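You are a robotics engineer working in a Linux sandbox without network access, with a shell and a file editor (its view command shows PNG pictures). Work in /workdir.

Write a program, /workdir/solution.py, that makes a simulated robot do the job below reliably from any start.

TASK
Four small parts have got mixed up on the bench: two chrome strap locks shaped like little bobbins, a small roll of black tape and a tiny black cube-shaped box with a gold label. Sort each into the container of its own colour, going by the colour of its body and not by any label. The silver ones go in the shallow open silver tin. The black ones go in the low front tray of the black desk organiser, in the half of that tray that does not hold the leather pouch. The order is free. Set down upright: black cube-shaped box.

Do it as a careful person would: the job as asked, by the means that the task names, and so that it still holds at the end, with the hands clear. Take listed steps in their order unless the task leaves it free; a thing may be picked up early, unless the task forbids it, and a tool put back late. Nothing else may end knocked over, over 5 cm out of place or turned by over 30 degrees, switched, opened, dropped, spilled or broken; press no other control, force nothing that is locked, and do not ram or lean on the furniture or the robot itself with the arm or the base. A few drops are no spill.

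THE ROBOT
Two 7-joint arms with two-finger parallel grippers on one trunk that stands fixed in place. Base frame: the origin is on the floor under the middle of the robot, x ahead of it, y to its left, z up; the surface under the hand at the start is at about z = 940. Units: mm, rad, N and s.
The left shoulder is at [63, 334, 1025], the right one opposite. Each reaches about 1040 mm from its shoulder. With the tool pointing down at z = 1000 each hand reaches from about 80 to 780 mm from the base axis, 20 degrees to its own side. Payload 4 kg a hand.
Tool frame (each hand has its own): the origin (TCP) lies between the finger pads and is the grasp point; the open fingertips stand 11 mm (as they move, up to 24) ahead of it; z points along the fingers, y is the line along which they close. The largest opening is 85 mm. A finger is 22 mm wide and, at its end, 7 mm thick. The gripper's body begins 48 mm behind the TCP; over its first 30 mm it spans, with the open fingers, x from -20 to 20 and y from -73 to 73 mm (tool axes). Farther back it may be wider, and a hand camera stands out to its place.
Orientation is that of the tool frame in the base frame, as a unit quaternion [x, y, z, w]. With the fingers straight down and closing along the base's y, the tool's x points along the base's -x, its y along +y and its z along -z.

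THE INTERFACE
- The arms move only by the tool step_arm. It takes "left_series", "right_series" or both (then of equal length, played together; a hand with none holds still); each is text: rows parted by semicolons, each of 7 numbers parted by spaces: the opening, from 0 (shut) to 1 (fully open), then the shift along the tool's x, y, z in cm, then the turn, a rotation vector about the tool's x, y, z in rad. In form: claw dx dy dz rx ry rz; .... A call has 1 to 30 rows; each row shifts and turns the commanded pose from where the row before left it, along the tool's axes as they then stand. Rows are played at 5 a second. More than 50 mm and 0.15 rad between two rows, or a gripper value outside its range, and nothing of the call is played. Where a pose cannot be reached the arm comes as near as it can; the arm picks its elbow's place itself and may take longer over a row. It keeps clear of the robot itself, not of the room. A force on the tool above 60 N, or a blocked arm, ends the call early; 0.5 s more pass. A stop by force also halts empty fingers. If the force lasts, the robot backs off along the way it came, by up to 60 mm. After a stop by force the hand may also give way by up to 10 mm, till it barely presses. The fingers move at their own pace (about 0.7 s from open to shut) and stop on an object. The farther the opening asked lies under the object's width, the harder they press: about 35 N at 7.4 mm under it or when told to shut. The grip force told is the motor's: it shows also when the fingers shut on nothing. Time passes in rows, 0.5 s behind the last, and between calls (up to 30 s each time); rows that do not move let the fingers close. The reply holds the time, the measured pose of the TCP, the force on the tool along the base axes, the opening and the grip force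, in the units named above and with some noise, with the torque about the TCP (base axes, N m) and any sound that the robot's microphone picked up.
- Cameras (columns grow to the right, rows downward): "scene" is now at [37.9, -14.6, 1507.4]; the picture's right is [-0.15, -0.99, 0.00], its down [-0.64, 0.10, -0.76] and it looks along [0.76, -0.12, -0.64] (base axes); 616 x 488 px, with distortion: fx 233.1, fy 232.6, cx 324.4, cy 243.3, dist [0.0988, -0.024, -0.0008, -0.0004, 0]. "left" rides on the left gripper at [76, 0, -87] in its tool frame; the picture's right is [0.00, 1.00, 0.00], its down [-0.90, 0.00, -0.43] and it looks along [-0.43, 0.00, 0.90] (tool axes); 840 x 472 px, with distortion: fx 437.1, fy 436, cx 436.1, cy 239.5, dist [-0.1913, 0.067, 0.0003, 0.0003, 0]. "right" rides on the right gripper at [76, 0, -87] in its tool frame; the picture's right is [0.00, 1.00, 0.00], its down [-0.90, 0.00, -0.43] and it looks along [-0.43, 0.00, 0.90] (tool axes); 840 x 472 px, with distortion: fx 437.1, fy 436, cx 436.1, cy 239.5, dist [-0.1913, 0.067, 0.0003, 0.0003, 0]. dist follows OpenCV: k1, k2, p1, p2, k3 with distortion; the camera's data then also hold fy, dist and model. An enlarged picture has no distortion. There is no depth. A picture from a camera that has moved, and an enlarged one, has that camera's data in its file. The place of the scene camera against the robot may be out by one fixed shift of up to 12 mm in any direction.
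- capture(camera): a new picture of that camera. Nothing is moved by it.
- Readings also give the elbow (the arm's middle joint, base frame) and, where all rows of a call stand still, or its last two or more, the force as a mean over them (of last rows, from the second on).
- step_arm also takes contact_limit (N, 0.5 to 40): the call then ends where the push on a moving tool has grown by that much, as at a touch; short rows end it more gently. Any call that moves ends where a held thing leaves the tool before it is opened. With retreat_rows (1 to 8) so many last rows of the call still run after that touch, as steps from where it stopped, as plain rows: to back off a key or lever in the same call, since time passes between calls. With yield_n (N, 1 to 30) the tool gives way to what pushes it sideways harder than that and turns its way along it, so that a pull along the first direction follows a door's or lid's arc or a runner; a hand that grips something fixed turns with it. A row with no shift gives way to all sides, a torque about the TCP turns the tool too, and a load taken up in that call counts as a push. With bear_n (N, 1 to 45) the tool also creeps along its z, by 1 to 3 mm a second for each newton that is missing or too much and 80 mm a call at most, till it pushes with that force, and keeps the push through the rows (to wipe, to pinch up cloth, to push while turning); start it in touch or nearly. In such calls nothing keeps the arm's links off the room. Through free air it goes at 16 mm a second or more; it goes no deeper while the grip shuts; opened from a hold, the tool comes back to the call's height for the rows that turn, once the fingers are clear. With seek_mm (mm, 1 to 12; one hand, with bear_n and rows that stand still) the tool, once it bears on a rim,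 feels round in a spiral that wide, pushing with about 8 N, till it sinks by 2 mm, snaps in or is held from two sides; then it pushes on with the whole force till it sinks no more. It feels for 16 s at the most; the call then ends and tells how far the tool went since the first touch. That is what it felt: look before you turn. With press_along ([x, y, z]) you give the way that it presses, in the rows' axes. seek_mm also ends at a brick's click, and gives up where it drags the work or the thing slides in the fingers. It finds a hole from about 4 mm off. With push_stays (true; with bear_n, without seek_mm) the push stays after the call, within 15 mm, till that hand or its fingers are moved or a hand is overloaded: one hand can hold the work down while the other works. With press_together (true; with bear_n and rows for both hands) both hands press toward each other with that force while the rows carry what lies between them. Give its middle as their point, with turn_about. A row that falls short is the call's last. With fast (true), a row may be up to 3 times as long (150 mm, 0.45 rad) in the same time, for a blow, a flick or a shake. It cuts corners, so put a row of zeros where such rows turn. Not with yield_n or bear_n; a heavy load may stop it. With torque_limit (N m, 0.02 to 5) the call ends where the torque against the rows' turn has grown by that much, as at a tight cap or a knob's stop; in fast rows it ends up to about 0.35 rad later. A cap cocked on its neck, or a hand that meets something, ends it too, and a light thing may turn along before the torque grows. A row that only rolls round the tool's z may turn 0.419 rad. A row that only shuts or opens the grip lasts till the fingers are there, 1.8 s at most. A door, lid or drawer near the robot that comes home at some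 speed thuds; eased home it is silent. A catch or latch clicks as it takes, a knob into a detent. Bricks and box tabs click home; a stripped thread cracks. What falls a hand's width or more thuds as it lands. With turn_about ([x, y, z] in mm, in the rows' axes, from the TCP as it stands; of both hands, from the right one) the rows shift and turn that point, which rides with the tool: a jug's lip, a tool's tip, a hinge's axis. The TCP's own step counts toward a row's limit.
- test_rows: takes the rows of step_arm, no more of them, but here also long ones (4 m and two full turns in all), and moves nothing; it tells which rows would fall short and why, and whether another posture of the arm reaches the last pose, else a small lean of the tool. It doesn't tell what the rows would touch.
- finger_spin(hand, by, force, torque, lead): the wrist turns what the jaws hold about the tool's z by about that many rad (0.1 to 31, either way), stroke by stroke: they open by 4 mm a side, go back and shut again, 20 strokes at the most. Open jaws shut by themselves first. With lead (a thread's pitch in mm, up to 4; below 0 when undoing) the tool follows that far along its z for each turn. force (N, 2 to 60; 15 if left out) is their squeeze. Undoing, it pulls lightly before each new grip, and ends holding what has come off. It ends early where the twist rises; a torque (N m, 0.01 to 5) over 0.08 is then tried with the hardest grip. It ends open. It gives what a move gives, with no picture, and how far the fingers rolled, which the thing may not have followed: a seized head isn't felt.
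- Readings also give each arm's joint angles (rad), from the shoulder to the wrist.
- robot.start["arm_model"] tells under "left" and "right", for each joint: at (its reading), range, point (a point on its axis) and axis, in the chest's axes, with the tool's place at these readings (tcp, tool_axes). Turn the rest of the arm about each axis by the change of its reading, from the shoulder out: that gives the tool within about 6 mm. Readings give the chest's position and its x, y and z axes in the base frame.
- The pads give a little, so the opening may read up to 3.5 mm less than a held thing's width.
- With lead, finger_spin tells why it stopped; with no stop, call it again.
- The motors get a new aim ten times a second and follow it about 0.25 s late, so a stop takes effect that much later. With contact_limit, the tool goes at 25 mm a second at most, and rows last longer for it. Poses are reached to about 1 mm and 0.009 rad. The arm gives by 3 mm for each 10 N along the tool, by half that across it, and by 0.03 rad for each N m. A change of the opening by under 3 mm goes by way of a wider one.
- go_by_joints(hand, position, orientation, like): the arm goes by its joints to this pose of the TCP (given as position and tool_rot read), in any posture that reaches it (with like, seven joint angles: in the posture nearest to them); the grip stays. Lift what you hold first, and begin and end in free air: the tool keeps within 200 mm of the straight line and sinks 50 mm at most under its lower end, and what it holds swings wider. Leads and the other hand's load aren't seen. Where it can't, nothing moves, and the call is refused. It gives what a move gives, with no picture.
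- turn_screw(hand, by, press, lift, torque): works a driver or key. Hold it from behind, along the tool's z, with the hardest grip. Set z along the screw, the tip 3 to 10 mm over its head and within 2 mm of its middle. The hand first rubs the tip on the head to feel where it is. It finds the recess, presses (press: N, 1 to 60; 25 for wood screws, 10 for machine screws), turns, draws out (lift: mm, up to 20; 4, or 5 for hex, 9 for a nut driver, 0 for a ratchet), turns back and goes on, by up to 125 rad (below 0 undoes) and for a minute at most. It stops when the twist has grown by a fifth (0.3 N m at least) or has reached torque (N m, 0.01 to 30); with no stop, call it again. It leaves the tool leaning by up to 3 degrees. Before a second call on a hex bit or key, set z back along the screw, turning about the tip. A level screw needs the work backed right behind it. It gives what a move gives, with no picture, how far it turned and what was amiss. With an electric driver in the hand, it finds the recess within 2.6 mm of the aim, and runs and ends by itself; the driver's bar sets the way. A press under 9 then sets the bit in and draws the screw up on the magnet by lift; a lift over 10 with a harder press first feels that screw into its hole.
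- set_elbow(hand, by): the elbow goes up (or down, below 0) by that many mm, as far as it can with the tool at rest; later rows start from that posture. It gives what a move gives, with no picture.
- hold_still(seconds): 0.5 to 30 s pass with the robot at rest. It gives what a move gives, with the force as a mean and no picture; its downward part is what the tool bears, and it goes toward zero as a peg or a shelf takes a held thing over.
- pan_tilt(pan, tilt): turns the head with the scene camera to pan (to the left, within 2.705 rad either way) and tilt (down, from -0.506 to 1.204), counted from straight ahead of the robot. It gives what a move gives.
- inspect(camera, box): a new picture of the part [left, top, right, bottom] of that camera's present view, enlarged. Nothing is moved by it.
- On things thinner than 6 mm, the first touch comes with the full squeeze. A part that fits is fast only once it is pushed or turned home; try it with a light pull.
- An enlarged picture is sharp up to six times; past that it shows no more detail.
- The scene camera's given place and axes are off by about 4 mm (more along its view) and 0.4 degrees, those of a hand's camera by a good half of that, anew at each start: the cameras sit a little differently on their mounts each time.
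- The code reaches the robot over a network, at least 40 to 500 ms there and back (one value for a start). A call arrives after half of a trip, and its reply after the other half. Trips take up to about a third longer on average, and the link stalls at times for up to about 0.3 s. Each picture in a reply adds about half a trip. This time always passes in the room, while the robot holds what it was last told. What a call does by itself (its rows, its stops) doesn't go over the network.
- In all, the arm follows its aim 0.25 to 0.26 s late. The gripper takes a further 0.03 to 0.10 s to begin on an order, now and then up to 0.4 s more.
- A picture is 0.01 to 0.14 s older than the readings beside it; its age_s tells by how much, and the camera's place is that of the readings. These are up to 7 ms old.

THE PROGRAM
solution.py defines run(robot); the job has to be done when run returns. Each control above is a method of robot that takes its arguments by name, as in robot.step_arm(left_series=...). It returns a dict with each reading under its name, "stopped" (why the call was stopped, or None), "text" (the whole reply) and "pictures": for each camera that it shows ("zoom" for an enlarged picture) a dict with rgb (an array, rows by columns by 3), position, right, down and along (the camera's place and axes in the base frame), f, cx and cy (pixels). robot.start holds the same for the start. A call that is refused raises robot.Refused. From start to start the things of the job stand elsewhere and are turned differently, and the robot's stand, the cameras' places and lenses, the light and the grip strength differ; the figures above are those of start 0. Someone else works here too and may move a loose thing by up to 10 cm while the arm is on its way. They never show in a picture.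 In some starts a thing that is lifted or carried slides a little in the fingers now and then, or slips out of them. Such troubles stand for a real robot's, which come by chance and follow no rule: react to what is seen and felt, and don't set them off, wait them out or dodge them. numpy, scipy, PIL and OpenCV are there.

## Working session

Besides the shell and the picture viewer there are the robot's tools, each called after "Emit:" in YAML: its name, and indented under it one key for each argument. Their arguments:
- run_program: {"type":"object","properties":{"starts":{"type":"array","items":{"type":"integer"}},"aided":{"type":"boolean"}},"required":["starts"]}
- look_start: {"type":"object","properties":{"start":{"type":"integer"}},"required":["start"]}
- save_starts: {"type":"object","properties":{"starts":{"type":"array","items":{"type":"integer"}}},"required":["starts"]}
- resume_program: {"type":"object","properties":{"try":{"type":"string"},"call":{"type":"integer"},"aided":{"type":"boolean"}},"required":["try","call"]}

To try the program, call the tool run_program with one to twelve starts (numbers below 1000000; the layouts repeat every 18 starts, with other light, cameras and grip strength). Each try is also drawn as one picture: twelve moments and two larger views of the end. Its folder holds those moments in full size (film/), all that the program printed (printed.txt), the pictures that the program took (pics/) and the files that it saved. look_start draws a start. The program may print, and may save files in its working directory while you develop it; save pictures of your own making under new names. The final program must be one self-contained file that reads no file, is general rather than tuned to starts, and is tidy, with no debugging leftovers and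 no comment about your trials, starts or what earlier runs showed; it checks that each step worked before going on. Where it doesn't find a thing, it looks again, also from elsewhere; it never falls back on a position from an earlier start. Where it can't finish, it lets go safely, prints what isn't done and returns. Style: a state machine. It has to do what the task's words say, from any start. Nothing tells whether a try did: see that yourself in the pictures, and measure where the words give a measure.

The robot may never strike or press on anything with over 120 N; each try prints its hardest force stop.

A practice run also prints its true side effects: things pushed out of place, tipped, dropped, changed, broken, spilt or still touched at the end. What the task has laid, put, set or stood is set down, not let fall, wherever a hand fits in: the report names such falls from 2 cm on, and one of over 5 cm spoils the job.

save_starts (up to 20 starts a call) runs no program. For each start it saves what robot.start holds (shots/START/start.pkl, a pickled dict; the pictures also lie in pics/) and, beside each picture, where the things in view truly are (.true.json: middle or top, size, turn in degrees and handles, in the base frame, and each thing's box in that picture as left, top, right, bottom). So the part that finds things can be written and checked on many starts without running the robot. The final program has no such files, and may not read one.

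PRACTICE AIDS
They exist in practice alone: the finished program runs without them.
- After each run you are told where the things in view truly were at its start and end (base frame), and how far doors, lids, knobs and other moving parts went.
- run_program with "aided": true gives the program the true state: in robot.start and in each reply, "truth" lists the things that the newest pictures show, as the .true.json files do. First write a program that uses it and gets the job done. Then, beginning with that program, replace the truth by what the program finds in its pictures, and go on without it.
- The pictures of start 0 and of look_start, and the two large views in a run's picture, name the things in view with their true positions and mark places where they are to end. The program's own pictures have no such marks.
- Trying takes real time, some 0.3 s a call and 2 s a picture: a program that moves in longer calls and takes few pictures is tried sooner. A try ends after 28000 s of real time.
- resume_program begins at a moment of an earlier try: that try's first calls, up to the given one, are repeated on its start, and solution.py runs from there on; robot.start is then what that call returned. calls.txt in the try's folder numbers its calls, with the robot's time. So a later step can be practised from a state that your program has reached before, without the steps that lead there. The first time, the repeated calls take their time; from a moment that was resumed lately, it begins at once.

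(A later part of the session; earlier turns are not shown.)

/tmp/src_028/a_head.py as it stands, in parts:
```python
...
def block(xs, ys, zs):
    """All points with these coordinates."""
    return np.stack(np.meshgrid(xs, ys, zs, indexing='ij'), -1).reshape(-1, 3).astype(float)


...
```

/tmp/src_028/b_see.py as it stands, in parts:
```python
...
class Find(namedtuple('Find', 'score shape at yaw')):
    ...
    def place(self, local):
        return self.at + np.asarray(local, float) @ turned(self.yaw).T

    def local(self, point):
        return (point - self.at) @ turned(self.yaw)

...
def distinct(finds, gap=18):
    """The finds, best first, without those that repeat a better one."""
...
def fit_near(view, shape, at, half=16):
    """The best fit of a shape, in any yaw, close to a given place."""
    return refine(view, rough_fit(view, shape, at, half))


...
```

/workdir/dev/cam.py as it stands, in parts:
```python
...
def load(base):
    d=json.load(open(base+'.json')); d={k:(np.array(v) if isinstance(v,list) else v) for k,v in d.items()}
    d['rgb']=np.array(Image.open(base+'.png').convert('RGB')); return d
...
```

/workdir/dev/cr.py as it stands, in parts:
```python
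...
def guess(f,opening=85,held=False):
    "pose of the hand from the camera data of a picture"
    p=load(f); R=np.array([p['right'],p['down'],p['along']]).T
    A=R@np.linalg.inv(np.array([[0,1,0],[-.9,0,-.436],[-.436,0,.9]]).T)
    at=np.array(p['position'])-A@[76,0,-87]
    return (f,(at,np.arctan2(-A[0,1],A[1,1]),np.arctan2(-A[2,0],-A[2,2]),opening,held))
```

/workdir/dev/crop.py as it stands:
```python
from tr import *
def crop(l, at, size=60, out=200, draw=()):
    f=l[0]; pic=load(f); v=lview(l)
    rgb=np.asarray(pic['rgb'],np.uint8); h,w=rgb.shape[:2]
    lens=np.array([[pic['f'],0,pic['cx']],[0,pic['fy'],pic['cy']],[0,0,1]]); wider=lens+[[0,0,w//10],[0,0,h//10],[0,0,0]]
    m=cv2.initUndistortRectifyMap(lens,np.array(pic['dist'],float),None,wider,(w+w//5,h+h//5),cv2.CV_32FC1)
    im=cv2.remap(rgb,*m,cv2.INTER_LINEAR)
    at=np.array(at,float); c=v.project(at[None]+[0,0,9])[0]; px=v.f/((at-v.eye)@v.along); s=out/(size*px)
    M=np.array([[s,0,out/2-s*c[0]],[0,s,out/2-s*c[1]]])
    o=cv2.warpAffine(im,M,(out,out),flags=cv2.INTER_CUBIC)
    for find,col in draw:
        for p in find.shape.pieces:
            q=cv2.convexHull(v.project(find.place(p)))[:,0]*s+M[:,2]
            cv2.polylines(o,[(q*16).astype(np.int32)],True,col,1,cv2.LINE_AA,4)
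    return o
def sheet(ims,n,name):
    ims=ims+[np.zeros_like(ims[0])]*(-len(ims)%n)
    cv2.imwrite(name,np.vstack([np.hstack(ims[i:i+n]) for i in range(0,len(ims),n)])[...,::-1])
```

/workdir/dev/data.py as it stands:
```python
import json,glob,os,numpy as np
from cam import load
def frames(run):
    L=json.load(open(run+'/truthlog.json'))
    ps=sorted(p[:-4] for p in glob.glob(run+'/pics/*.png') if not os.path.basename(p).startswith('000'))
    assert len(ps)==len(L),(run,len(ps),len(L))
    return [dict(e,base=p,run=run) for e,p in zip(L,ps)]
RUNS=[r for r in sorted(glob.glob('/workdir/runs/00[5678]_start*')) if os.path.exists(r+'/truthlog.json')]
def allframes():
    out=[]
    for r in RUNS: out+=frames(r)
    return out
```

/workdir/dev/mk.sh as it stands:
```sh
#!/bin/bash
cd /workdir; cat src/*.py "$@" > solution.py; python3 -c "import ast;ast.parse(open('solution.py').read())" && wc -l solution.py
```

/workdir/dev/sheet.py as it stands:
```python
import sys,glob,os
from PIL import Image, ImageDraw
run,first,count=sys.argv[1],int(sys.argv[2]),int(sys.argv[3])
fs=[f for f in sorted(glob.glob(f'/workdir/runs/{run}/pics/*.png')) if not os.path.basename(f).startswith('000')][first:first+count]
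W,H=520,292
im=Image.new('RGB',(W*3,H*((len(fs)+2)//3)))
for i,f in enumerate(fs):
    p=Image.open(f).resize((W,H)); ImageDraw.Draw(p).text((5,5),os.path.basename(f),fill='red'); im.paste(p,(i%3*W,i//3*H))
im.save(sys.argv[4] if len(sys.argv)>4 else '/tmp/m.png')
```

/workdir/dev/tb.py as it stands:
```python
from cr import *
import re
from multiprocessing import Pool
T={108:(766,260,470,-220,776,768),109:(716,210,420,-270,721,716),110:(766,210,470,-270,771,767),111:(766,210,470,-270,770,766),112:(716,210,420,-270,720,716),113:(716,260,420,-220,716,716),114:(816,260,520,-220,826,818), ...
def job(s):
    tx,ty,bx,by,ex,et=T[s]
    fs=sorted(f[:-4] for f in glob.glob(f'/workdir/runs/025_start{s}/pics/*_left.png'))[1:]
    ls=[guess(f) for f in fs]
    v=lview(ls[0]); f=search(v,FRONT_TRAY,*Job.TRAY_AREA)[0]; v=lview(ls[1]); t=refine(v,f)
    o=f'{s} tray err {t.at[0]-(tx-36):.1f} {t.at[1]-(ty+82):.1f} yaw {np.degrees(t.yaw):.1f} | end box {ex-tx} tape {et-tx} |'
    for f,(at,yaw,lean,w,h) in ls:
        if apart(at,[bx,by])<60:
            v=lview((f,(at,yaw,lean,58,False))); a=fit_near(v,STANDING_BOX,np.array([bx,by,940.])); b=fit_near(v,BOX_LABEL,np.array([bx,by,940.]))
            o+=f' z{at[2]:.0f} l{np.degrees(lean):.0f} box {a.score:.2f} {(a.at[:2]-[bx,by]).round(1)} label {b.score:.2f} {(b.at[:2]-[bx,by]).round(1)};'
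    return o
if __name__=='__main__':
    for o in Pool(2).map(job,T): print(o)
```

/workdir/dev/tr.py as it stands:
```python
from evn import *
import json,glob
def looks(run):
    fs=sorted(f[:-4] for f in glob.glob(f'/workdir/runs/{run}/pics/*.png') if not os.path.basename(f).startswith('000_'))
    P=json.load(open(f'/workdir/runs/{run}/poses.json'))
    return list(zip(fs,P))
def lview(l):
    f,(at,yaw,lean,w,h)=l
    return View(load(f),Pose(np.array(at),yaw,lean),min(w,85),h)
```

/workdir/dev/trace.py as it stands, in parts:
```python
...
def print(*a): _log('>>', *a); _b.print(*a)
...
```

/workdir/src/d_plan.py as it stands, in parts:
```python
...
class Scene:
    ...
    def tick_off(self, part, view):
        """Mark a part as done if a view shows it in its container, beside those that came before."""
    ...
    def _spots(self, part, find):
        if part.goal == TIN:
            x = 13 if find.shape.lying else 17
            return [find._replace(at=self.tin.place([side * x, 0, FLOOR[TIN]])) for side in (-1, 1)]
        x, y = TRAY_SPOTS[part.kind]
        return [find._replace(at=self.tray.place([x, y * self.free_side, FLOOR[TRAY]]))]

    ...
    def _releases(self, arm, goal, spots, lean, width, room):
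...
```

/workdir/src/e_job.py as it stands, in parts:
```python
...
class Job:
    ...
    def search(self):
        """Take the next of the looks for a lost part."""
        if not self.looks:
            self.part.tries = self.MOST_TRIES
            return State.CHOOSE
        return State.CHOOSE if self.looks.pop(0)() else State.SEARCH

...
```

View /tmp/m.png

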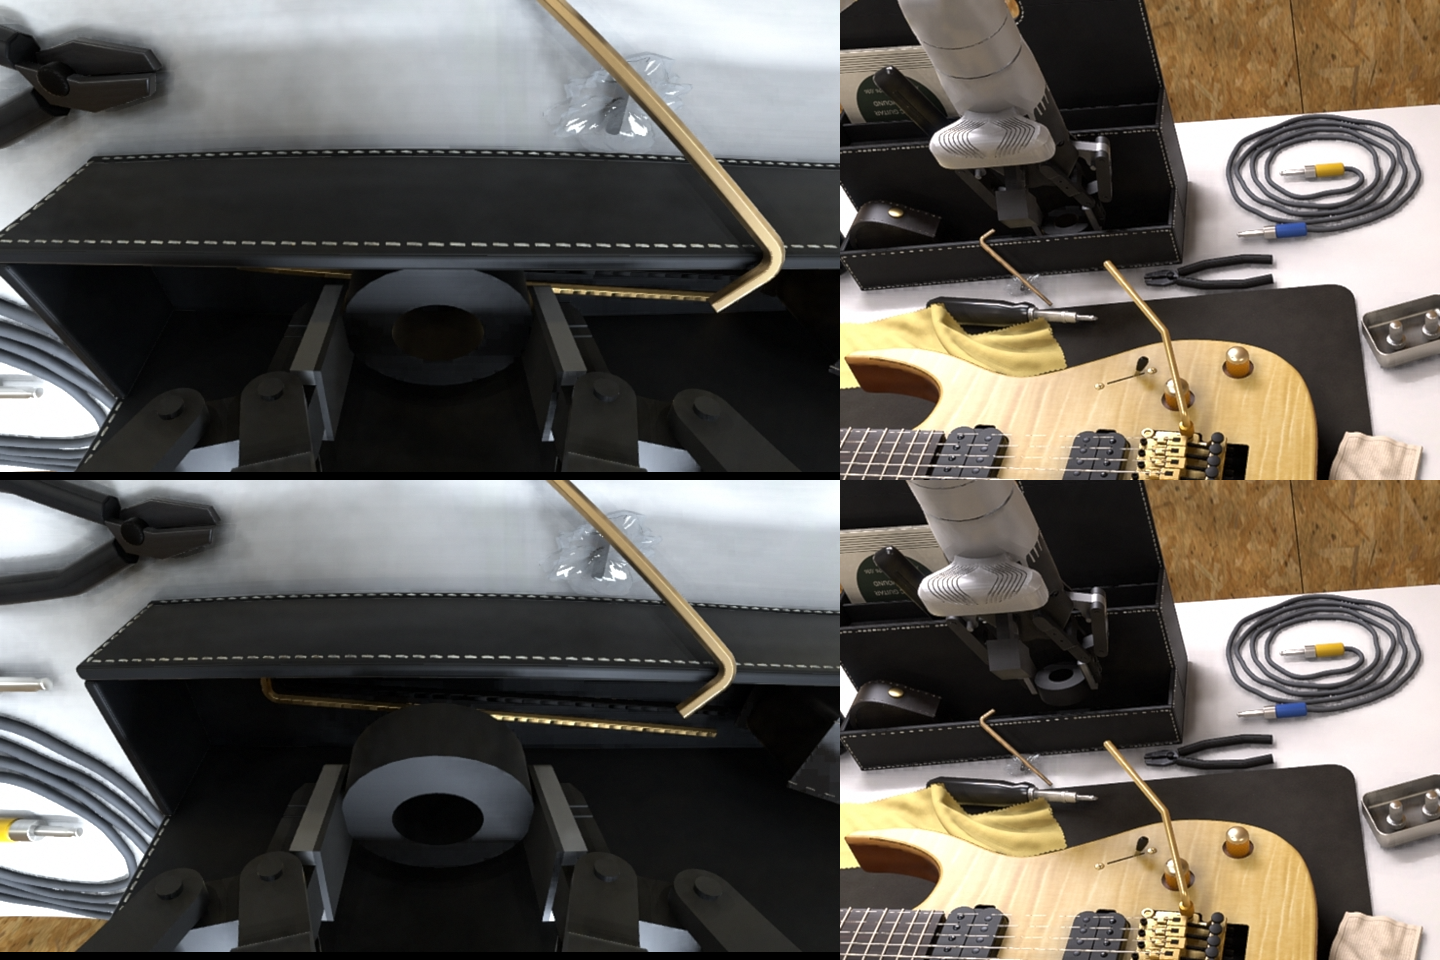

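```bash
cd /workdir; sed -n 140,460p src/b_see.py
```

```text
    rim, face = pieces
    pixels = view.project(face) + shifts
    plain = (ramp(view.read(view.tone, pixels), -0.6, -1) * ramp(view.read(view.tint, pixels), 0.6, 0.35)
             * ramp(view.read(view.busy, pixels), 0.08, 0.04))
    return edge_score(view, [rim], shifts, px, slack) * mean_seen(plain, view.read(view.clear, pixels), 0.8)


def dark_score(view, pieces, shifts, px, slack, count=48):
    """A black silhouette before something lighter."""
    pixels, normals = view.outline(pieces[0], count)
    inner, outer = (pixels + normals * gap * px + shifts for gap in (-slack, slack))
    tone = view.read(view.tone, inner)
    black = ramp(tone, -0.45, -0.95) * ramp(view.read(view.tint, inner), 0.6, 0.35)
    contrast = saturate(view.read(view.tone, outer) - tone, 0.3)
    return mean_seen(black * contrast, view.read(view.clear, inner) * view.read(view.clear, outer), 0.75)


def box_score(view, pieces, shifts, px, slack):
    """A black box that shows gold where the lid faces the camera, and none on its base."""
    _, lid, base = pieces
    axis, sight = lid.mean(0) - base.mean(0), view.eye - lid.mean(0)
    facing = axis @ sight / np.linalg.norm(axis) / np.linalg.norm(sight)
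    pixels = view.project(lid if facing > 0 else base) + shifts
    gold = ramp(view.read(view.warmth, pixels), 0.08, 0.16) * ramp(view.read(view.tone, pixels), -1.5, -1.1)
    wrong = mean_seen(abs(gold - (facing > 0)), view.read(view.clear, pixels), 0.5)
    return dark_score(view, pieces, shifts, px, slack) * (1 - 0.5 * wrong * ramp(abs(facing), 0.1, 0.3))


def label_score(view, pieces, shifts, px, slack):
    """The gold label on the box's black lid."""
    pixels, normals = view.loop(pieces[0])
    inner, outer = (pixels + normals * gap * px + shifts for gap in (-slack, slack))
    contrast = saturate(view.read(view.tone, inner) - view.read(view.tone, outer), 0.3)
    return all_round(contrast * ramp(view.read(view.warmth, inner), 0, 0.12), view.read(view.clear, inner), 0.9)


def chrome_score(view, pieces, shifts, px, slack, joined=False):
    """Glinting edges all round each of two pieces; if they are joined, round their common silhouette."""
    outlines = [view.outline(piece, 24 if joined else 16) for piece in pieces]
    score = 1
    for (pixels, normals), (other, outward) in zip(outlines, outlines[::-1]):
        shown = ((pixels[:, None] - other) * outward).sum(2).max(1) > 0 if joined else 1
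        pixels = pixels + shifts
        edges = view.aligned(pixels, normals, slack * px / 3, 0.02)
        glints = saturate(view.read(view.busy, pixels - normals * px) - 0.008, 0.015)
        seen = view.read(view.clear, pixels) * shown
        score = score * all_round(0.7 * edges + 0.3 * glints, seen, 0.9 * np.mean(shown), 4)
    return np.sqrt(score)


def lock_score(view, pieces, shifts, px, slack, joined=False):
    """A chrome thing that is neither black nor coloured, alone on the bench; a mere silhouette is fainter."""
    inset, gain = (3, 1.1) if joined else (1, 1)
    inner = np.vstack([p - n * px * inset for p, n in (view.outline(piece, 16) for piece in pieces)]) + shifts
    tone, tint = np.sort(view.read(view.tone, inner)), np.sort(view.read(view.tint, inner))
    darkest, middle = tone[:, 3], tone[:, 16]
    silver = ramp(middle - darkest, 1.1, 0.7) * ramp(middle, -1.2, -0.8) * ramp(tint[:, -5], 0.7, 0.45)
    alone = ramp(surroundings(view, pieces, shifts, px), 0.2, 0.8)
    return gain * chrome_score(view, pieces, shifts, px, slack, joined) * silver * alone


def tin_score(view, pieces, shifts, px, slack):
    """A sharp grey rim round a smooth floor; the far wall is darker than the bench behind it."""
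    pixels, normals = view.loop(pieces[0])
    far_side = ((pixels - view.project(pieces[1])) * normals).sum(1) > 0
    floor = (pixels + pixels.mean(0)) / 2 + shifts
    inner, outer = (pixels + normals * gap * px + shifts for gap in (-slack, slack))
    tone = view.read(view.tone, inner)
    step = view.read(view.tone, outer) - tone
    rim = (np.maximum(view.aligned(pixels + shifts, normals, slack * px / 3, 0.04), 0)
           * np.where(far_side, 0.6 + 0.4 * step / (abs(step) + 0.1), 0.8)
           * ramp(tone, -2.1, -1.7) * ramp(view.read(view.tint, inner), 0.6, 0.4))
    rim = all_round(rim, view.read(view.clear, inner) * view.read(view.clear, outer), 0.55)
    tone = view.read(view.tone, floor)
    smooth = mean_seen(ramp(abs(tone - np.roll(tone, 1, 1)), 0.2, 0.08), view.read(view.clear, floor), 0.1)
    return rim * ramp(smooth, 0.3, 0.7) * (0.7 + 0.3 * surroundings(view, pieces, shifts, px))


class Grip(namedtuple('Grip', 'widths opening play tip ahead leans every')):
    """How a part is taken.

    widths:      the least, the usual and the most that the fingers read on it
    opening:     of the fingers before the grasp
    play:        how much they open to let go
    tip, ahead:  the fingertips' height above its foot, and their place ahead of its middle
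    leans:       the leans of the hand that suit it, in degrees
    every:       the angle between two yaws at which the fingers fit it
    """


class Shape(namedtuple('Shape', 'kind pieces score least step span turns grip lying', defaults=(None, False))):
    """A thing in one stance: its model, the score and the least of it that counts, the search
    step, and the span of yaws that is tried in so many turns."""

    @property
    def height(self):
        return max(piece[:, 2].max() for piece in self.pieces)

    @property
    def radius(self):
        return max(np.hypot(*piece.T[:2]).max() for piece in self.pieces)


LOCKS, TAPE, BOX, TIN, TRAY = 'strap lock', 'roll of tape', 'box', 'tin', 'organiser'

LOCK_GRIP = Grip((9, 12, 26), 40, 9, 8, 0, (0, 8, 16, 24, 32, 40), rad(15))
TAPE_GRIP = Grip((45, 49, 53), 76, 9, 1.5, 5, (14, 17, 20), rad(15))
BOX_GRIP = Grip((28, 32, 36), 58, 9, 7, 5, (14, 18, 22, 26, 30), rad(90))

BOX_MODEL = [block((-15.6, 15.6), (-15.6, 15.6), (0, 43.5))] + [
    block((-6, 0, 6), (-6, 0, 6), [z]) for z in (43.5, 0)]
# A lying lock's origin is near its flange, where the fingers touch it.
LYING_LOCK_MODEL = [piece + [4, 0, 0] for piece in toppled(
    [rings(9, 0, 5.5), np.vstack([rings(5.7, 5.5, 21.5), rings(4.3, 23)])], rad(99))]

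STANDING_LOCK = Shape(LOCKS, [rings(9, 0.5, 5.5), rings(5.4, 22.5, 23.3)], lock_score, 0.41, 2, 0, 1, LOCK_GRIP)
LYING_LOCK = Shape(LOCKS, LYING_LOCK_MODEL, partial(lock_score, joined=True), 0.47, 2, 2 * np.pi, 16,
                   LOCK_GRIP._replace(widths=(9, 18, 27), opening=46, play=6, tip=2, every=rad(90)), True)
FLAT_TAPE = Shape(TAPE, [rings(25, 0, 18)], dark_score, 0.6, 4, 0, 1, TAPE_GRIP)
TAPE_FACE = Shape(TAPE, [rings(25, 18), rings(18, 18)], face_score, 0.55, 3, 0, 1, TAPE_GRIP)
TAPE_RIMS = Shape(TAPE, [rings(25, 18), rings(11, 18)], edge_score, 0.52, 3, 0, 1, TAPE_GRIP)
STANDING_BOX = Shape(BOX, BOX_MODEL, box_score, 0.55, 4, np.pi / 2, 4, BOX_GRIP)
BOX_LABEL = Shape(BOX, [oblong(13, 9, 1, 44, 24)], label_score, 0.58, 3, np.pi, 8, BOX_GRIP)
HALF_HIDDEN_LABEL = BOX_LABEL._replace(pieces=[oblong(10, 9, 1, 44, 24)])
LYING_BOX = Shape(BOX, toppled(BOX_MODEL, rad(90)), box_score, 0.55, 4, 2 * np.pi, 16,
                  BOX_GRIP._replace(ahead=0, leans=(0, 10, 20), every=np.pi), True)
OPEN_TIN = Shape(TIN, [oblong(41.5, 29, 10, z, 48) for z in (19, 0)], tin_score, 0.5, 4, np.pi, 14)
FRONT_TRAY = Shape(TRAY, [block((0, 64), (-156, 156), (0, 49))], partial(dark_score, count=120), 0.41, 4,
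                   rad(24), 6)

ON_BENCH = {LOCKS: [STANDING_LOCK, LYING_LOCK], TAPE: [FLAT_TAPE, TAPE_FACE],
            BOX: [STANDING_BOX, BOX_LABEL, LYING_BOX]}
IN_CONTAINER = {LOCKS: [STANDING_LOCK._replace(score=chrome_score, least=0.46),
                        LYING_LOCK._replace(score=partial(chrome_score, joined=True), least=0.59)],
                TAPE: [TAPE_RIMS, TAPE_FACE], BOX: [BOX_LABEL, HALF_HIDDEN_LABEL]}


class Find(namedtuple('Find', 'score shape at yaw')):
    """A shape at a place; `at` is its foot."""

    def place(self, local):
        return self.at + np.asarray(local, float) @ turned(self.yaw).T

    def local(self, point):
        return (point - self.at) @ turned(self.yaw)

    @property
    def good(self):
        return self.score >= self.shape.least


def best_fit(view, shape, at, yaws, offsets, slack):
    middle = at + UP * np.vstack(shape.pieces)[:, 2].mean()
    shifts = (view.project(middle + offsets) - view.project(middle))[:, None]
    px = view.f / max((middle - view.eye) @ view.along, 50)
    scores = np.array([shape.score(view, [at + piece @ turned(yaw).T for piece in shape.pieces], shifts, px, slack)
                       for yaw in yaws])
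    turn, offset = np.unravel_index(scores.argmax(), scores.shape)
    return Find(float(scores[turn, offset]), shape, at + offsets[offset], yaws[turn])


def refine(view, find):
    """The best fit within a few millimetres and degrees of an earlier find."""
    shape = find.shape
    fan = np.linspace(-0.65, 0.65, 5) * shape.span / shape.turns if shape.span else np.zeros(1)
    for scale, slack in ((1, 2.5), (0.5, 1.8), (0.2, 1.6)):
        step = shape.step * scale / 2
        find = best_fit(view, shape, find.at, find.yaw + fan * scale, grid(3 * step, step), slack)
    return find


def distinct(finds, gap=18):
    """The finds, best first, without those that repeat a better one."""
    kept = []
    for find in sorted(finds, key=lambda find: -find.score):
        if all(apart(find.at, other.at) > gap for other in kept):
            kept.append(find)
    return kept


def rough_fit(view, shape, at, half):
    yaws = (np.arange(shape.turns) - shape.turns // 2) * shape.span / shape.turns
    return best_fit(view, shape, at, yaws, grid(half, shape.step), 3)


def fit_near(view, shape, at, half=16):
    """The best fit of a shape, in any yaw, close to a given place."""
    return refine(view, rough_fit(view, shape, at, half))


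def follow(view, find):
    """An earlier find in a new view. One view does not tell which way a lying thing points, so that is kept."""
    if find.shape.lying:
        return refine(view, best_fit(view, find.shape, find.at, [find.yaw], grid(12, find.shape.step), 3))
    return fit_near(view, find.shape, find.at)


def search(view, shape, centre, half):
    """The best fits of a shape in a wide square round `centre`."""
    cells = centre + grid(half - 20, 40)
    detail = cv2.dilate(view.busy * view.clear, np.ones((31, 31), np.uint8))
    detail = view.read(detail, view.project(cells[:, None] + grid(14, 14) + UP * 15)).max(1)
    rough = [rough_fit(view, shape, cell, 20) for cell in cells[(detail > 0.025) & (view.slant(cells) < 1.9)]]
    return distinct(refine(view, find) for find in sorted(rough, key=lambda find: -find.score)[:6])


def confirmed(views, find, count):
    """A find scored by its few best views, so that a likeness from one side does not count."""
    body = find.place(np.vstack(find.shape.pieces))
    fits = [refine(view, find) for view in views
            if view.read(view.clear, view.project(body)[None]).mean() > 0.9 and view.slant(find.at) < 1.5]
    fits = sorted(fits, key=lambda fit: -fit.score)[:count]
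    if not fits:
        return find._replace(score=0.8 * find.score)
    return fits[0]._replace(score=np.mean([max(fit.score, 0.55 * fits[0].score) for fit in fits]))


class BenchMap:
    """Where the bench has been seen bare, in square cells."""

    CELL = 4
    XS, YS = np.arange(100, 960, CELL), np.arange(-640, 340, CELL)

    def __init__(self):
        self.points = block(self.XS, self.YS, [BENCH]).reshape(len(self.XS), len(self.YS), 3)
        self.bare = np.zeros(self.points.shape[:2], bool)

    def add(self, view):
        pixels = view.project(self.points)
        self.bare |= (view.bare(pixels) * view.read(view.clear, pixels) > 0.6) & (view.slant(self.points) < 1.3)

    @property
    def front(self):
        """The x of the bench's front edge."""
        return np.percentile(self.XS[self.bare.argmax(0)[self.bare.any(0)]], 25)

    def cells(self, points):
        cells = ((points[..., :2] - self.points[0, 0, :2]) / self.CELL).round()
        return np.clip(cells, 0, np.array(self.bare.shape) - 1).astype(np.int32)


class Room:
    """The space among the other things, once the part `taken` is gone.

    What has not been seen bare, and is none of the known `things`, is taken to be the higher the wider it is.
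    """

    def __init__(self, bench, things, taken):
        gone = np.linalg.norm(bench.points[..., :2] - taken.at[:2], axis=2) < taken.shape.radius + 12
        bare = (bench.bare | gone | (bench.points[..., 0] < bench.front + 10)).astype(np.uint8)
        depths = cv2.distanceTransform(1 - bare, cv2.DIST_L2, 5) * bench.CELL
        self.tops = BENCH + np.minimum(1.3 * depths - 15, 120)
        for thing in things:
            outline = cv2.convexHull(bench.cells(thing.place(np.vstack(thing.shape.pieces)))[:, ::-1].copy())
            cv2.fillConvexPoly(bare, outline, 0)
            cv2.fillConvexPoly(self.tops, outline, BENCH + thing.shape.height + 3)
        self.gaps = cv2.distanceTransform(bare, cv2.DIST_L2, 5) * bench.CELL
        self.cells = bench.cells

    def gap(self, points):
        """How far points are from the nearest thing, as seen from above."""
        return self.gaps[tuple(self.cells(points).T)]

    def admits(self, points):
        return (points[:, 2] > self.tops[tuple(self.cells(points).T)]).all()
```

```bash
cd /workdir; cat dev/stress.py; cat runs/036_start178/printed.txt; cat runs/036_start178/calls.txt | awk '{printf "%s:%s:%s ", $1,$2,substr($4,1,1)}'
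```

```text
# ======== development stress harness (not part of the final program)
DROP = {0: .2, 1: .2, 2: 1., 3: .6}
FAKE_TIN = .3
_carry0, _survey0, _run0 = Job.carry, Job.survey, run
_S = {}
def _carry(s):
    k = s.scene.parts.index(s.part)
    if k in _S['drops'] and s.transfer.goal:
        _S['drops'].remove(k)
        arm = s.arm
        route = s.scene.route(s.transfer, arm.pose, s.scene.room(s.part))
        path = through([arm.pose, *route], 30)
        i = int(_S['rng'].integers(0, max(1, len(path) - 1)))
        part = path[:i + 5][:30]
        key = f'{arm.side}_series'
        rows = [r.split() for r in arm._series(part)[key].split(';')]
        for r in rows[i:i + 2]: r[0] = f'{(arm.width + 7) / 85:.4f}'
        rows += [[rows[-1][0]] + ['0'] * 6] * (len(rows) < 29) * 2
        reply = s.robot.step_arm(**{key: '; '.join(' '.join(r) for r in rows)})
        arm._read(reply, part[-1].yaw); arm._aim_here(); arm.trail += part
        _log('FORCED DROP', s.part.kind, 'at', _p(path[i]))
        raise Setback('forced drop')
    if k < 2 and _S['tin']:
        _S['tin'] = False
        a, d = _S['rng'].uniform(0, 6.28), _S['rng'].uniform(30, 100)
        shift = np.array([np.cos(a), np.sin(a), 0]) * d
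        _log('FAKE TIN SHIFT', shift.round())
        s.scene.move_tin(s.scene.tin._replace(at=s.scene.tin.at + shift, yaw=s.scene.tin.yaw + _S['rng'].uniform(-.4, .4)))
        s.transfer = s.scene.replan(s.part, s.transfer)
    return _carry0(s)
Job.carry = _carry
def run(robot):
    rng = _S['rng'] = np.random.default_rng(int(abs(robot.start['right_position'][0]) * 10))
    _S['drops'] = [k for k, p in DROP.items() if rng.random() < p]
    _S['tin'] = rng.random() < FAKE_TIN
    _run0(robot)
Setback in CARRY: stopped in row 7 (right hand): the held thing left the tool; the commanded pose is now the measured one
Setback in SET_DOWN: the strap lock finds no place to rest
Setback in CARRY: stopped in row 7 (right hand): the held thing left the tool; the commanded pose is now the measured one
All four parts are in their containers.
1:2.2:g 2:2.4:c 3:6.4:s 4:6.7:c 5:10.3:s 6:13.5:g 7:13.7:c 8:15.6:s 9:15.8:c 10:17.5:s 11:17.7:c 12:19.1:s 13:19.2:c 14:36.7:s 15:36.9:c 16:38.5:s 17:38.7:c 18:41.2:s 19:42.1:s 20:43.4:s 21:45.1:s 22:47.2:s 23:48.2:s 24:49.7:s 25:51.4:s 26:53.6:g 27:55.7:s 28:55.9:c 29:58.9:s 30:59.1:c 31:61.5:s 32:61.6:c 33:64.2:s 34:64.4:c 35:66.9:s 36:67.1:c 37:70.5:s 38:70.8:c 39:72.3:s 40:72.5:c 41:75.1:s 42:76.0:s 43:77.3:s 44:79.0:s 45:83.7:s 46:83.9:c 47:85.4:s 48:85.6:c 49:87.3:s 50:90.0:s 51:91.3:s 52:92.4:s 53:93.8:s 54:94.0:c 55:99.3:s 56:99.6:c 57:101.9:s 58:102.1:c 59:104.7:s 60:105.6:s 61:107.0:s 62:108.8:s 63:113.0:s 64:113.2:c 65:114.8:s 66:115.1:c 67:117.0:s 68:118.7:s 69:120.5:s 70:121.4:s 71:123.3:s 72:124.2:s 73:126.3:s 74:127.2:s 75:129.3:s 76:130.2:s 77:131.1:s 78:136.6:s 79:138.3:s 80:140.6:s 81:141.7:s 82:142.8:s 83:145.3:s 84:146.8:s 85:149.2:g 86:150.7:s 87:150.9:c 88:153.0:s 89:153.2:c 90:155.7:s 91:155.9:c 92:158.5:s 93:158.7:c 94:162.5:s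 95:162.7:c 96:164.3:s 97:164.5:c 98:167.1:s 99:168.4:s 100:170.1:s 101:172.1:s 102:173.0:s 103:174.6:s 104:176.1:s 105:179.3:g 106:180.9:s 107:181.1:c 108:184.7:s 109:184.8:c 110:187.2:s 111:187.4:c 112:190.0:s 113:190.2:c 114:192.7:s 115:192.9:c 116:196.3:s 117:196.5:c 118:198.1:s 119:198.3:c 120:200.9:s 121:202.2:s 122:203.9:s 123:208.1:s 124:208.2:c 125:209.8:s 126:210.1:c 127:211.8:s 128:214.5:s 129:215.7:s 130:216.8:s 131:218.1:s 132:218.3:c 133:222.4:s 134:224.9:g 135:228.9:s 136:229.1:c 137:230.7:s 138:230.9:c 139:233.2:s 140:234.2:s 141:235.7:s 142:237.4:s 143:243.3:s 144:248.5:s 145:251.2:s 146:252.3:s 147:254.0:s 148:256.0:s 149:256.2:c 150:261.1:s 151:261.3:c 152:263.6:s 153:263.8:c 154:266.2:s 155:267.5:s 156:270.0:s 157:274.9:s 158:280.8:s 159:283.5:s 160:284.6:s 161:286.3:s 162:288.1:s 163:288.3:c 164:291.7:s 
```

```bash
cd /workdir; ls runs/036_start178/pics/*.png | xargs -n1 basename | tr '\n' ' '; python3 dev/sheet.py 036_start178 13 12 /tmp/m.png
```

```text
000_left.png 000_right.png 000_scene.png 002_left.png 005_left.png 009_right.png 011_right.png 013_right.png 016_right.png 019_right.png 021_right.png 035_right.png 038_right.png 040_right.png 043_right.png 045_right.png 048_right.png 050_right.png 058_right.png 060_right.png 067_right.png 070_right.png 072_right.png 080_right.png 082_right.png 107_right.png 110_right.png 112_right.png 114_right.png 117_right.png 119_right.png 130_right.png 133_right.png 135_right.png 137_right.png 139_right.png 142_right.png 144_right.png 150_right.png 152_right.png 158_right.png 163_left.png 165_left.png 178_left.png 180_left.png 183_left.png 194_left.png 
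```

View /tmp/m.png

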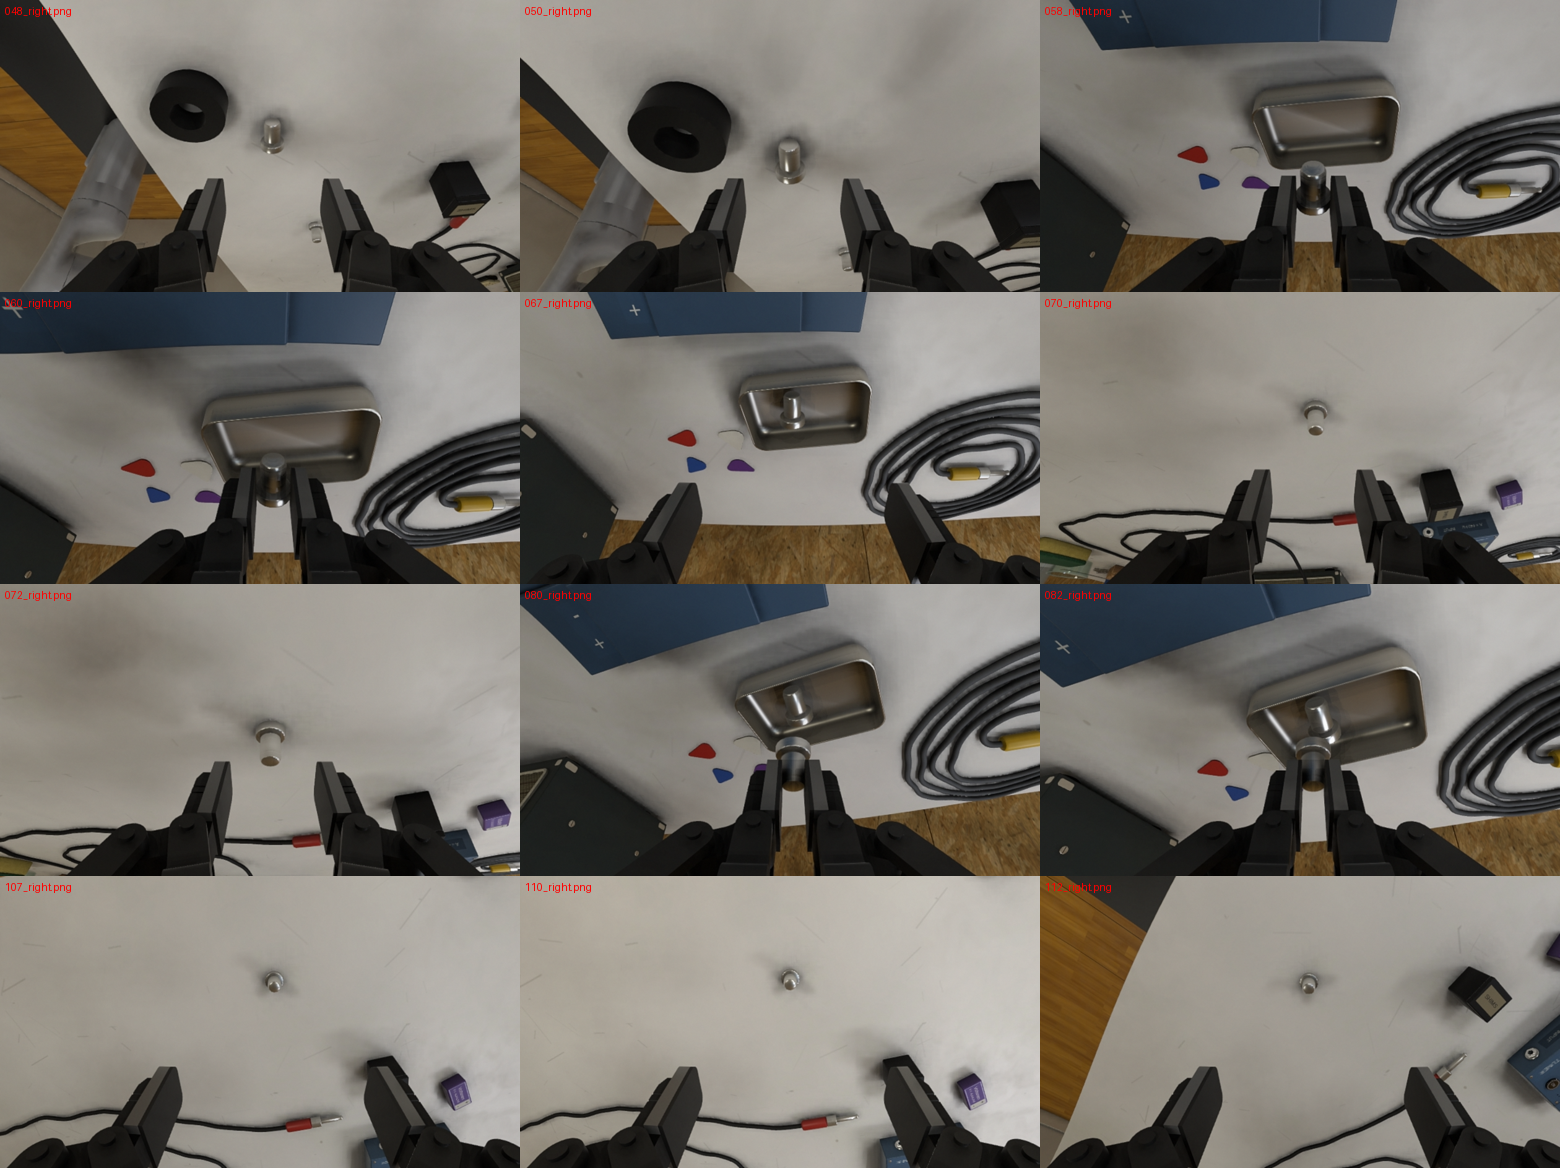

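```bash
cd /workdir; cat dev/cr.py; ls dev; cat runs/036_start178/pics/067_right.json
```

```text
from crop import *
def guess(f,opening=85,held=False):
    "pose of the hand from the camera data of a picture"
    p=load(f); R=np.array([p['right'],p['down'],p['along']]).T
    A=R@np.linalg.inv(np.array([[0,1,0],[-.9,0,-.436],[-.436,0,.9]]).T)
    at=np.array(p['position'])-A@[76,0,-87]
    return (f,(at,np.arctan2(-A[0,1],A[1,1]),np.arctan2(-A[2,0],-A[2,2]),opening,held))
arm0.py
brief.sh
cal.py
cal2.py
cam.py
chk.py
chk2.py
comp.py
cr.py
crop.py
crops.py
data.py
drop.py
ds.py
ev.py
ev2.py
ev3.py
evall.sh
evn.py
evs.py
evt.py
exp1.py
exp2.py
exp3.py
exp4.py
final_036.py
hold.py
lab.py
lib0.py
ly.py
ly2.py
ly3.py
ly4.py
ly5.py
m1.py
mk.sh
pl.py
pl2.py
pl3.py
plan_all.py
proto.py
rc.py
rc2.py
rc3.py
see.py
sheet.py
stress.py
sub.py
tb.py
tc.py
tinev.py
tp.py
tr.py
trace.py
{"position": [695.8, -155.9, 1091.9], "right": [0.0017, 1.0, 0.0016], "down": [0.6521, -0.0023, 0.7581], "along": [0.7581, -0.0002, -0.6521], "f": 437.1, "cx": 436.1, "cy": 239.5, "fy": 436.0, "dist": [-0.1913, 0.067, 0.0003, 0.0003, 0], "model": "radial", "age_s": 0.042}
```

```bash
cd /workdir; cat dev/crop.py; cat dev/pl3.py | head -40; cat dev/tinev.py | head -40
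```

```text
from tr import *
def crop(l, at, size=60, out=200, draw=()):
    f=l[0]; pic=load(f); v=lview(l)
    rgb=np.asarray(pic['rgb'],np.uint8); h,w=rgb.shape[:2]
    lens=np.array([[pic['f'],0,pic['cx']],[0,pic['fy'],pic['cy']],[0,0,1]]); wider=lens+[[0,0,w//10],[0,0,h//10],[0,0,0]]
    m=cv2.initUndistortRectifyMap(lens,np.array(pic['dist'],float),None,wider,(w+w//5,h+h//5),cv2.CV_32FC1)
    im=cv2.remap(rgb,*m,cv2.INTER_LINEAR)
    at=np.array(at,float); c=v.project(at[None]+[0,0,9])[0]; px=v.f/((at-v.eye)@v.along); s=out/(size*px)
    M=np.array([[s,0,out/2-s*c[0]],[0,s,out/2-s*c[1]]])
    o=cv2.warpAffine(im,M,(out,out),flags=cv2.INTER_CUBIC)
    for find,col in draw:
        for p in find.shape.pieces:
            q=cv2.convexHull(v.project(find.place(p)))[:,0]*s+M[:,2]
            cv2.polylines(o,[(q*16).astype(np.int32)],True,col,1,cv2.LINE_AA,4)
    return o
def sheet(ims,n,name):
    ims=ims+[np.zeros_like(ims[0])]*(-len(ims)%n)
    cv2.imwrite(name,np.vstack([np.hstack(ims[i:i+n]) for i in range(0,len(ims),n)])[...,::-1])
from pl import *
from multiprocessing import Pool
def near(sc,poses):
    rod=sc.tray.at+np.linspace([-290,-184,90],[-161,-138,120],30)
    return min(np.linalg.norm(rod-c,axis=1).min() for q in through(poses,8) for c in q.at+block([76],(-40,0,40),[-87])@q.axes.T)
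def job(s):
    rng=np.random.default_rng(s); J,sc=mk(s); o=f'{s:2d}'
    for p in sc.parts:
        f0=p.find; res=[]
        for k in range(6 if p.goal==TRAY else 1):
            if k:
                p.find=f0; room=sc.room(p)
                while True:
                    at=f0.at+np.r_[rng.uniform(-70,70,2),0]
                    if room.gap(at)>f0.shape.radius+8 and at[0]>sc.map.front+30: break
                p.find=f0._replace(at=at)
            t=sc.plan(p)
            if not t: res.append('NONE'); continue
            if not k: t0=t
            rt=sc.route(t,t.lifted,sc.room(p))
            res.append(f"{near(sc,[t.grasp,t.lifted,*rt,t.gate,t.release]):.0f}{'r'*(t.goal is None)}")
        o+=f' | l{np.degrees(t0.grasp.lean):.0f} '+' '.join(res); p.find=t0.target; p.done=True
    return o
if __name__=='__main__':
    for o in Pool(2).map(job,range(18)): print(o)
from ev import *
from PIL import Image
np.set_printoptions(suppress=True,precision=1)
def job2(f):
    T=known(f,'pick tin')
    if not T: return None
    t=T[0]; v=view(f); at=np.array(t['centre'])-[0,0,10]
    seen=v.sample(v.open,v.project(at+TIN.pieces[0]@turned(rad(t['yaw'])).T)[None]).mean()
    ob=np.hypot(*(at-v.eye)[:2])/(v.eye[2]-BENCH)
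    if seen<.5 or ob>2: return None
    F=search(v,TIN,at[:2]+[7,-9],60)
    if not F: return None
    g=F[0]; e=np.linalg.norm(g.at-at)
    im=np.clip(255*(v.rgb/255)**.7,0,255).astype(np.uint8); c=v.project(at+UP*15); k=220/(130*v.f/((at-v.eye)@v.along))
    im=cv2.warpAffine(im,np.array([[k,0,110-k*c[0]],[0,k,110-k*c[1]]]),(220,220),flags=cv2.INTER_CUBIC)
    for q,y,col in ((g.at,g.yaw,(255,0,0)),(at,rad(t['yaw']),(0,255,0))):
        for p in (v.project(q+TIN.pieces[0]@turned(y).T)-c)*k+110: cv2.circle(im,tuple(p.round().astype(int).tolist()),1,col,-1)
    cv2.putText(im,f"{f['tag']} {g.score:.2f} {e:.0f} {seen:.1f}",(2,12),0,.45,(255,255,0))
    return e,g.score,f['tag'],im,g.at-at,seen,f['run']
if __name__=='__main__':
    R=[r for r in Pool(2).map(job2,[f for f in allframes() if f['tag'].startswith(('survey','tin'))]) if r]
    R.sort(key=lambda r:-r[0])
    for lo,hi in ((.5,.8),(.8,1.1)):
        S=[r for r in R if lo<=r[5]<hi]; E=np.array([r[0] for r in S]); print(len(S),'>7:',(E>7).sum(),'>12',(E>12).sum(),'median',np.median(E).round(1),'bias',np.median([r[4] for r in S],0),'scores',[round(s,2) for s in sorted(r[1] for r in S if r[0]<7)[:5]],np.median([r[1] for r in S]).round(2))
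    from crops import sheet
    sheet([r[3] for r in R[:21]],7)
```

```bash
cd /workdir; dev/mk.sh; cat dev/tr.py; cat dev/pl.py; cat dev/tc.py | head -50
```

```text
1314 solution.py
from evn import *
import json,glob
def looks(run):
    fs=sorted(f[:-4] for f in glob.glob(f'/workdir/runs/{run}/pics/*.png') if not os.path.basename(f).startswith('000_'))
    P=json.load(open(f'/workdir/runs/{run}/poses.json'))
    return list(zip(fs,P))
def lview(l):
    f,(at,yaw,lean,w,h)=l
    return View(load(f),Pose(np.array(at),yaw,lean),min(w,85),h)
from evn import *
import pickle
class R:
    class Refused(Exception): pass
def mk(s):
    rb=R(); rb.start=pickle.load(open(f'/workdir/shots/{s%18}/start.pkl','rb')); J=Job(rb); sc=J.scene
    bare,P,tin,tray=pickle.load(open(f'/tmp/scene{s}.pkl','rb')); sc.map.bare=bare
    for p,(at,yaw) in zip(sc.parts,P): p.find=Find(1,ON_BENCH[p.kind][0],at,yaw)
    sc.tin=Find(1,OPEN_TIN,*tin); sc.tray=Find(1,FRONT_TRAY,*tray); sc.free_side=-1
    return J,sc
if __name__=='__main__':
    ims=[]
    for s in (0,11,13,14):
        J,sc=mk(s); im=np.dstack([sc.map.bare*255]*3).astype(np.uint8)
        for p in sc.parts:
            c=((p.find.at[:2]-[100,-640])/4).astype(int); cv2.circle(im,(int(c[1]),int(c[0])),2,(0,0,255),-1)
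        ims.append(cv2.resize(im[::-1,::-1],None,fx=2,fy=2,interpolation=0))
        for p in sc.parts[:2]:
            room=sc.room(p); print(s,p.find.at)
            for lean in (0,8,16,24,32,40):
                g=sorted((round(c,2),round(np.degrees(q.yaw))) for c,q in sc._grasps(J.right,p.find,lean,room))
                r=sorted((round(c,2),round(np.degrees(q.yaw))) for c,q,_ in sc._releases(J.right,TIN,sc._spots(p,p.find),lean,room))
                print('   ',lean,[(float(a),b) for a,b in g[:3]],[(float(a),b) for a,b in r[:3]])
    cv2.imwrite('/tmp/a.png',np.vstack([np.hstack(ims[:2]),np.hstack(ims[2:])]))
from cr import *
from tb import T
from multiprocessing import Pool
SQ=BOX_LABEL._replace(pieces=[oblong(10,9,1,44,24)])
def job(s):
    tx,ty,bx,by,ex,et=T[s]
    fs=sorted(f[:-4] for f in glob.glob(f'/workdir/runs/025_start{s}/pics/*_left.png'))[1:]
    ls=[guess(f) for f in fs]; o=str(s)
    tray=Find(1,FRONT_TRAY,np.array([tx-36,ty+82,940.]),0)
    places=tray.place(block([33],-np.array([40,66,92,118]),[8]))
    for l in ls[1:]:
        if apart(l[1][0],[tx,ty])<150:
            v=lview(l); o+=f' | {os.path.basename(l[0])[:3]}'+''.join(f' {max(fit_near(v,S,p).score for p in places):.2f}' for S in (BOX_LABEL,SQ))
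    return o
if __name__=='__main__':
    for o in Pool(2).map(job,T): print(o)
```

```bash
cd /workdir/dev; cat evn.py | head -20; cat > t178.py <<'E'
from cr import *
import pickle
class R:
    class Refused(Exception): pass
rb=R(); rb.start=pickle.load(open(f'/workdir/shots/{178%18}/start.pkl','rb')); J=Job(rb); sc=J.scene
P='/workdir/runs/036_start178/pics/'
for n in ('009','011','013','016'): sc.map.add(lview(guess(P+n+'_right')))
for n,o,h in (('019',40,0),('021',40,0),('058',17,1),('060',17,1)): sc.map.add(lview(guess(P+n+'_right',o,h)))
l=guess(P+'067_right'); v=lview(l); sc.map.add(v)
tin=search(v,OPEN_TIN,np.array([780,-150,940.]),140)[0]; sc.tin=tin
print(tin.score,tin.at,np.degrees(tin.yaw))
places = tin.place(block((-24, -8, 8, 24), (-10, 10), [FLOOR[TIN]]))
finds = [fit_near(v, shape, place, 8) for shape in IN_CONTAINER[LOCKS] for place in places]
for f in distinct(finds,6): print(round(f.score,2),f.good,f.shape.lying,tin.local(f.at).round(),np.degrees(f.yaw).round())
sc.tick_off(sc.parts[0],v); print(tin.local(sc.parts[0].find.at))
l2=guess(P+'072_right',40); v2=lview(l2)
f=search(v2,STANDING_LOCK,np.r_[l2[1][0][:2],940.],100)[0]; print(f.score,f.at, np.degrees(l2[1][1:3]))
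sc.parts[1].find=f
room=sc.room(sc.parts[1])
for lean in (16,24,32,40):
    print(lean,[(round(float(c),2),round(np.degrees(p.yaw)),tin.local(s.at)[0].round()) for c,p,s in sorted(sc._releases(J.right,TIN,sc._spots(sc.parts[1],f),lean,12,room),key=lambda o:o[0])][:8])
l3=guess(P+'082_right',12,1); print(tin.local(l3[1][0]),np.degrees(l3[1][1:3]))
E
python3 t178.py
```

```text
import sys,time,importlib.util,os
from data import *
from cam import load
import cv2; cv2.setNumThreads(1)
src=''.join(open('/workdir/src/'+n).read() for n in sorted(os.listdir('/workdir/src')) if n.endswith('.py'))
exec(src)
np.set_printoptions(suppress=True,precision=2,linewidth=200)
def view(f):
    at,yaw,lean,w=f['pose']; held=f['tag'].startswith(('held','tin','before','over')) and f['tag']!='tin after'
    return View(load(f['base']),Pose(np.array(at),yaw,lean),min(w,85),held)
NAMES={LOCKS:'chrome strap lock',TAPE:'roll of black tape',BOX:'black shim box',TIN:'pick tin'}
0.6689477487523148 [ 827.6 -144.4  940. ] -81.7392857142857
0.63 True True [10. -0.  4.] -179.0
0.63 True True [ 12. -10.   4.] 5.0
0.53 False True [29. -7.  4.] -162.0
0.45 False True [24.  4.  4.] 44.0
0.42 False True [-1.  8.  4.] 64.0
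0.37 False True [-30.  14.   4.] -60.0
0.35 False True [ 1. -4.  4.] 84.0
0.35 False False [12. 10.  4.] 0.0
0.29 False True [-22. -11.   4.] 19.0
0.29 False False [-20.  -1.   4.] 0.0
[10.38 -0.05  4.  ]
0.6436335287714405 [ 390.1  -320.15  940.  ] [-15.02  23.59]
16 []
24 [(4.38, 0, np.float64(17.0)), (4.47, 0, np.float64(-17.0))]
32 [(4.36, -30, np.float64(-17.0)), (4.45, -30, np.float64(17.0)), (4.5, 0, np.float64(17.0)), (4.52, -15, np.float64(17.0)), (4.61, 0, np.float64(-17.0)), (4.81, -15, np.float64(-17.0))]
40 [(4.45, -30, np.float64(-17.0)), (4.49, -30, np.float64(17.0)), (4.73, -15, np.float64(17.0)), (4.79, 0, np.float64(17.0)), (4.87, 0, np.float64(-17.0)), (4.9, -15, np.float64(-17.0))]
[13.96 -7.18 61.88] [-15.01  23.59]
```

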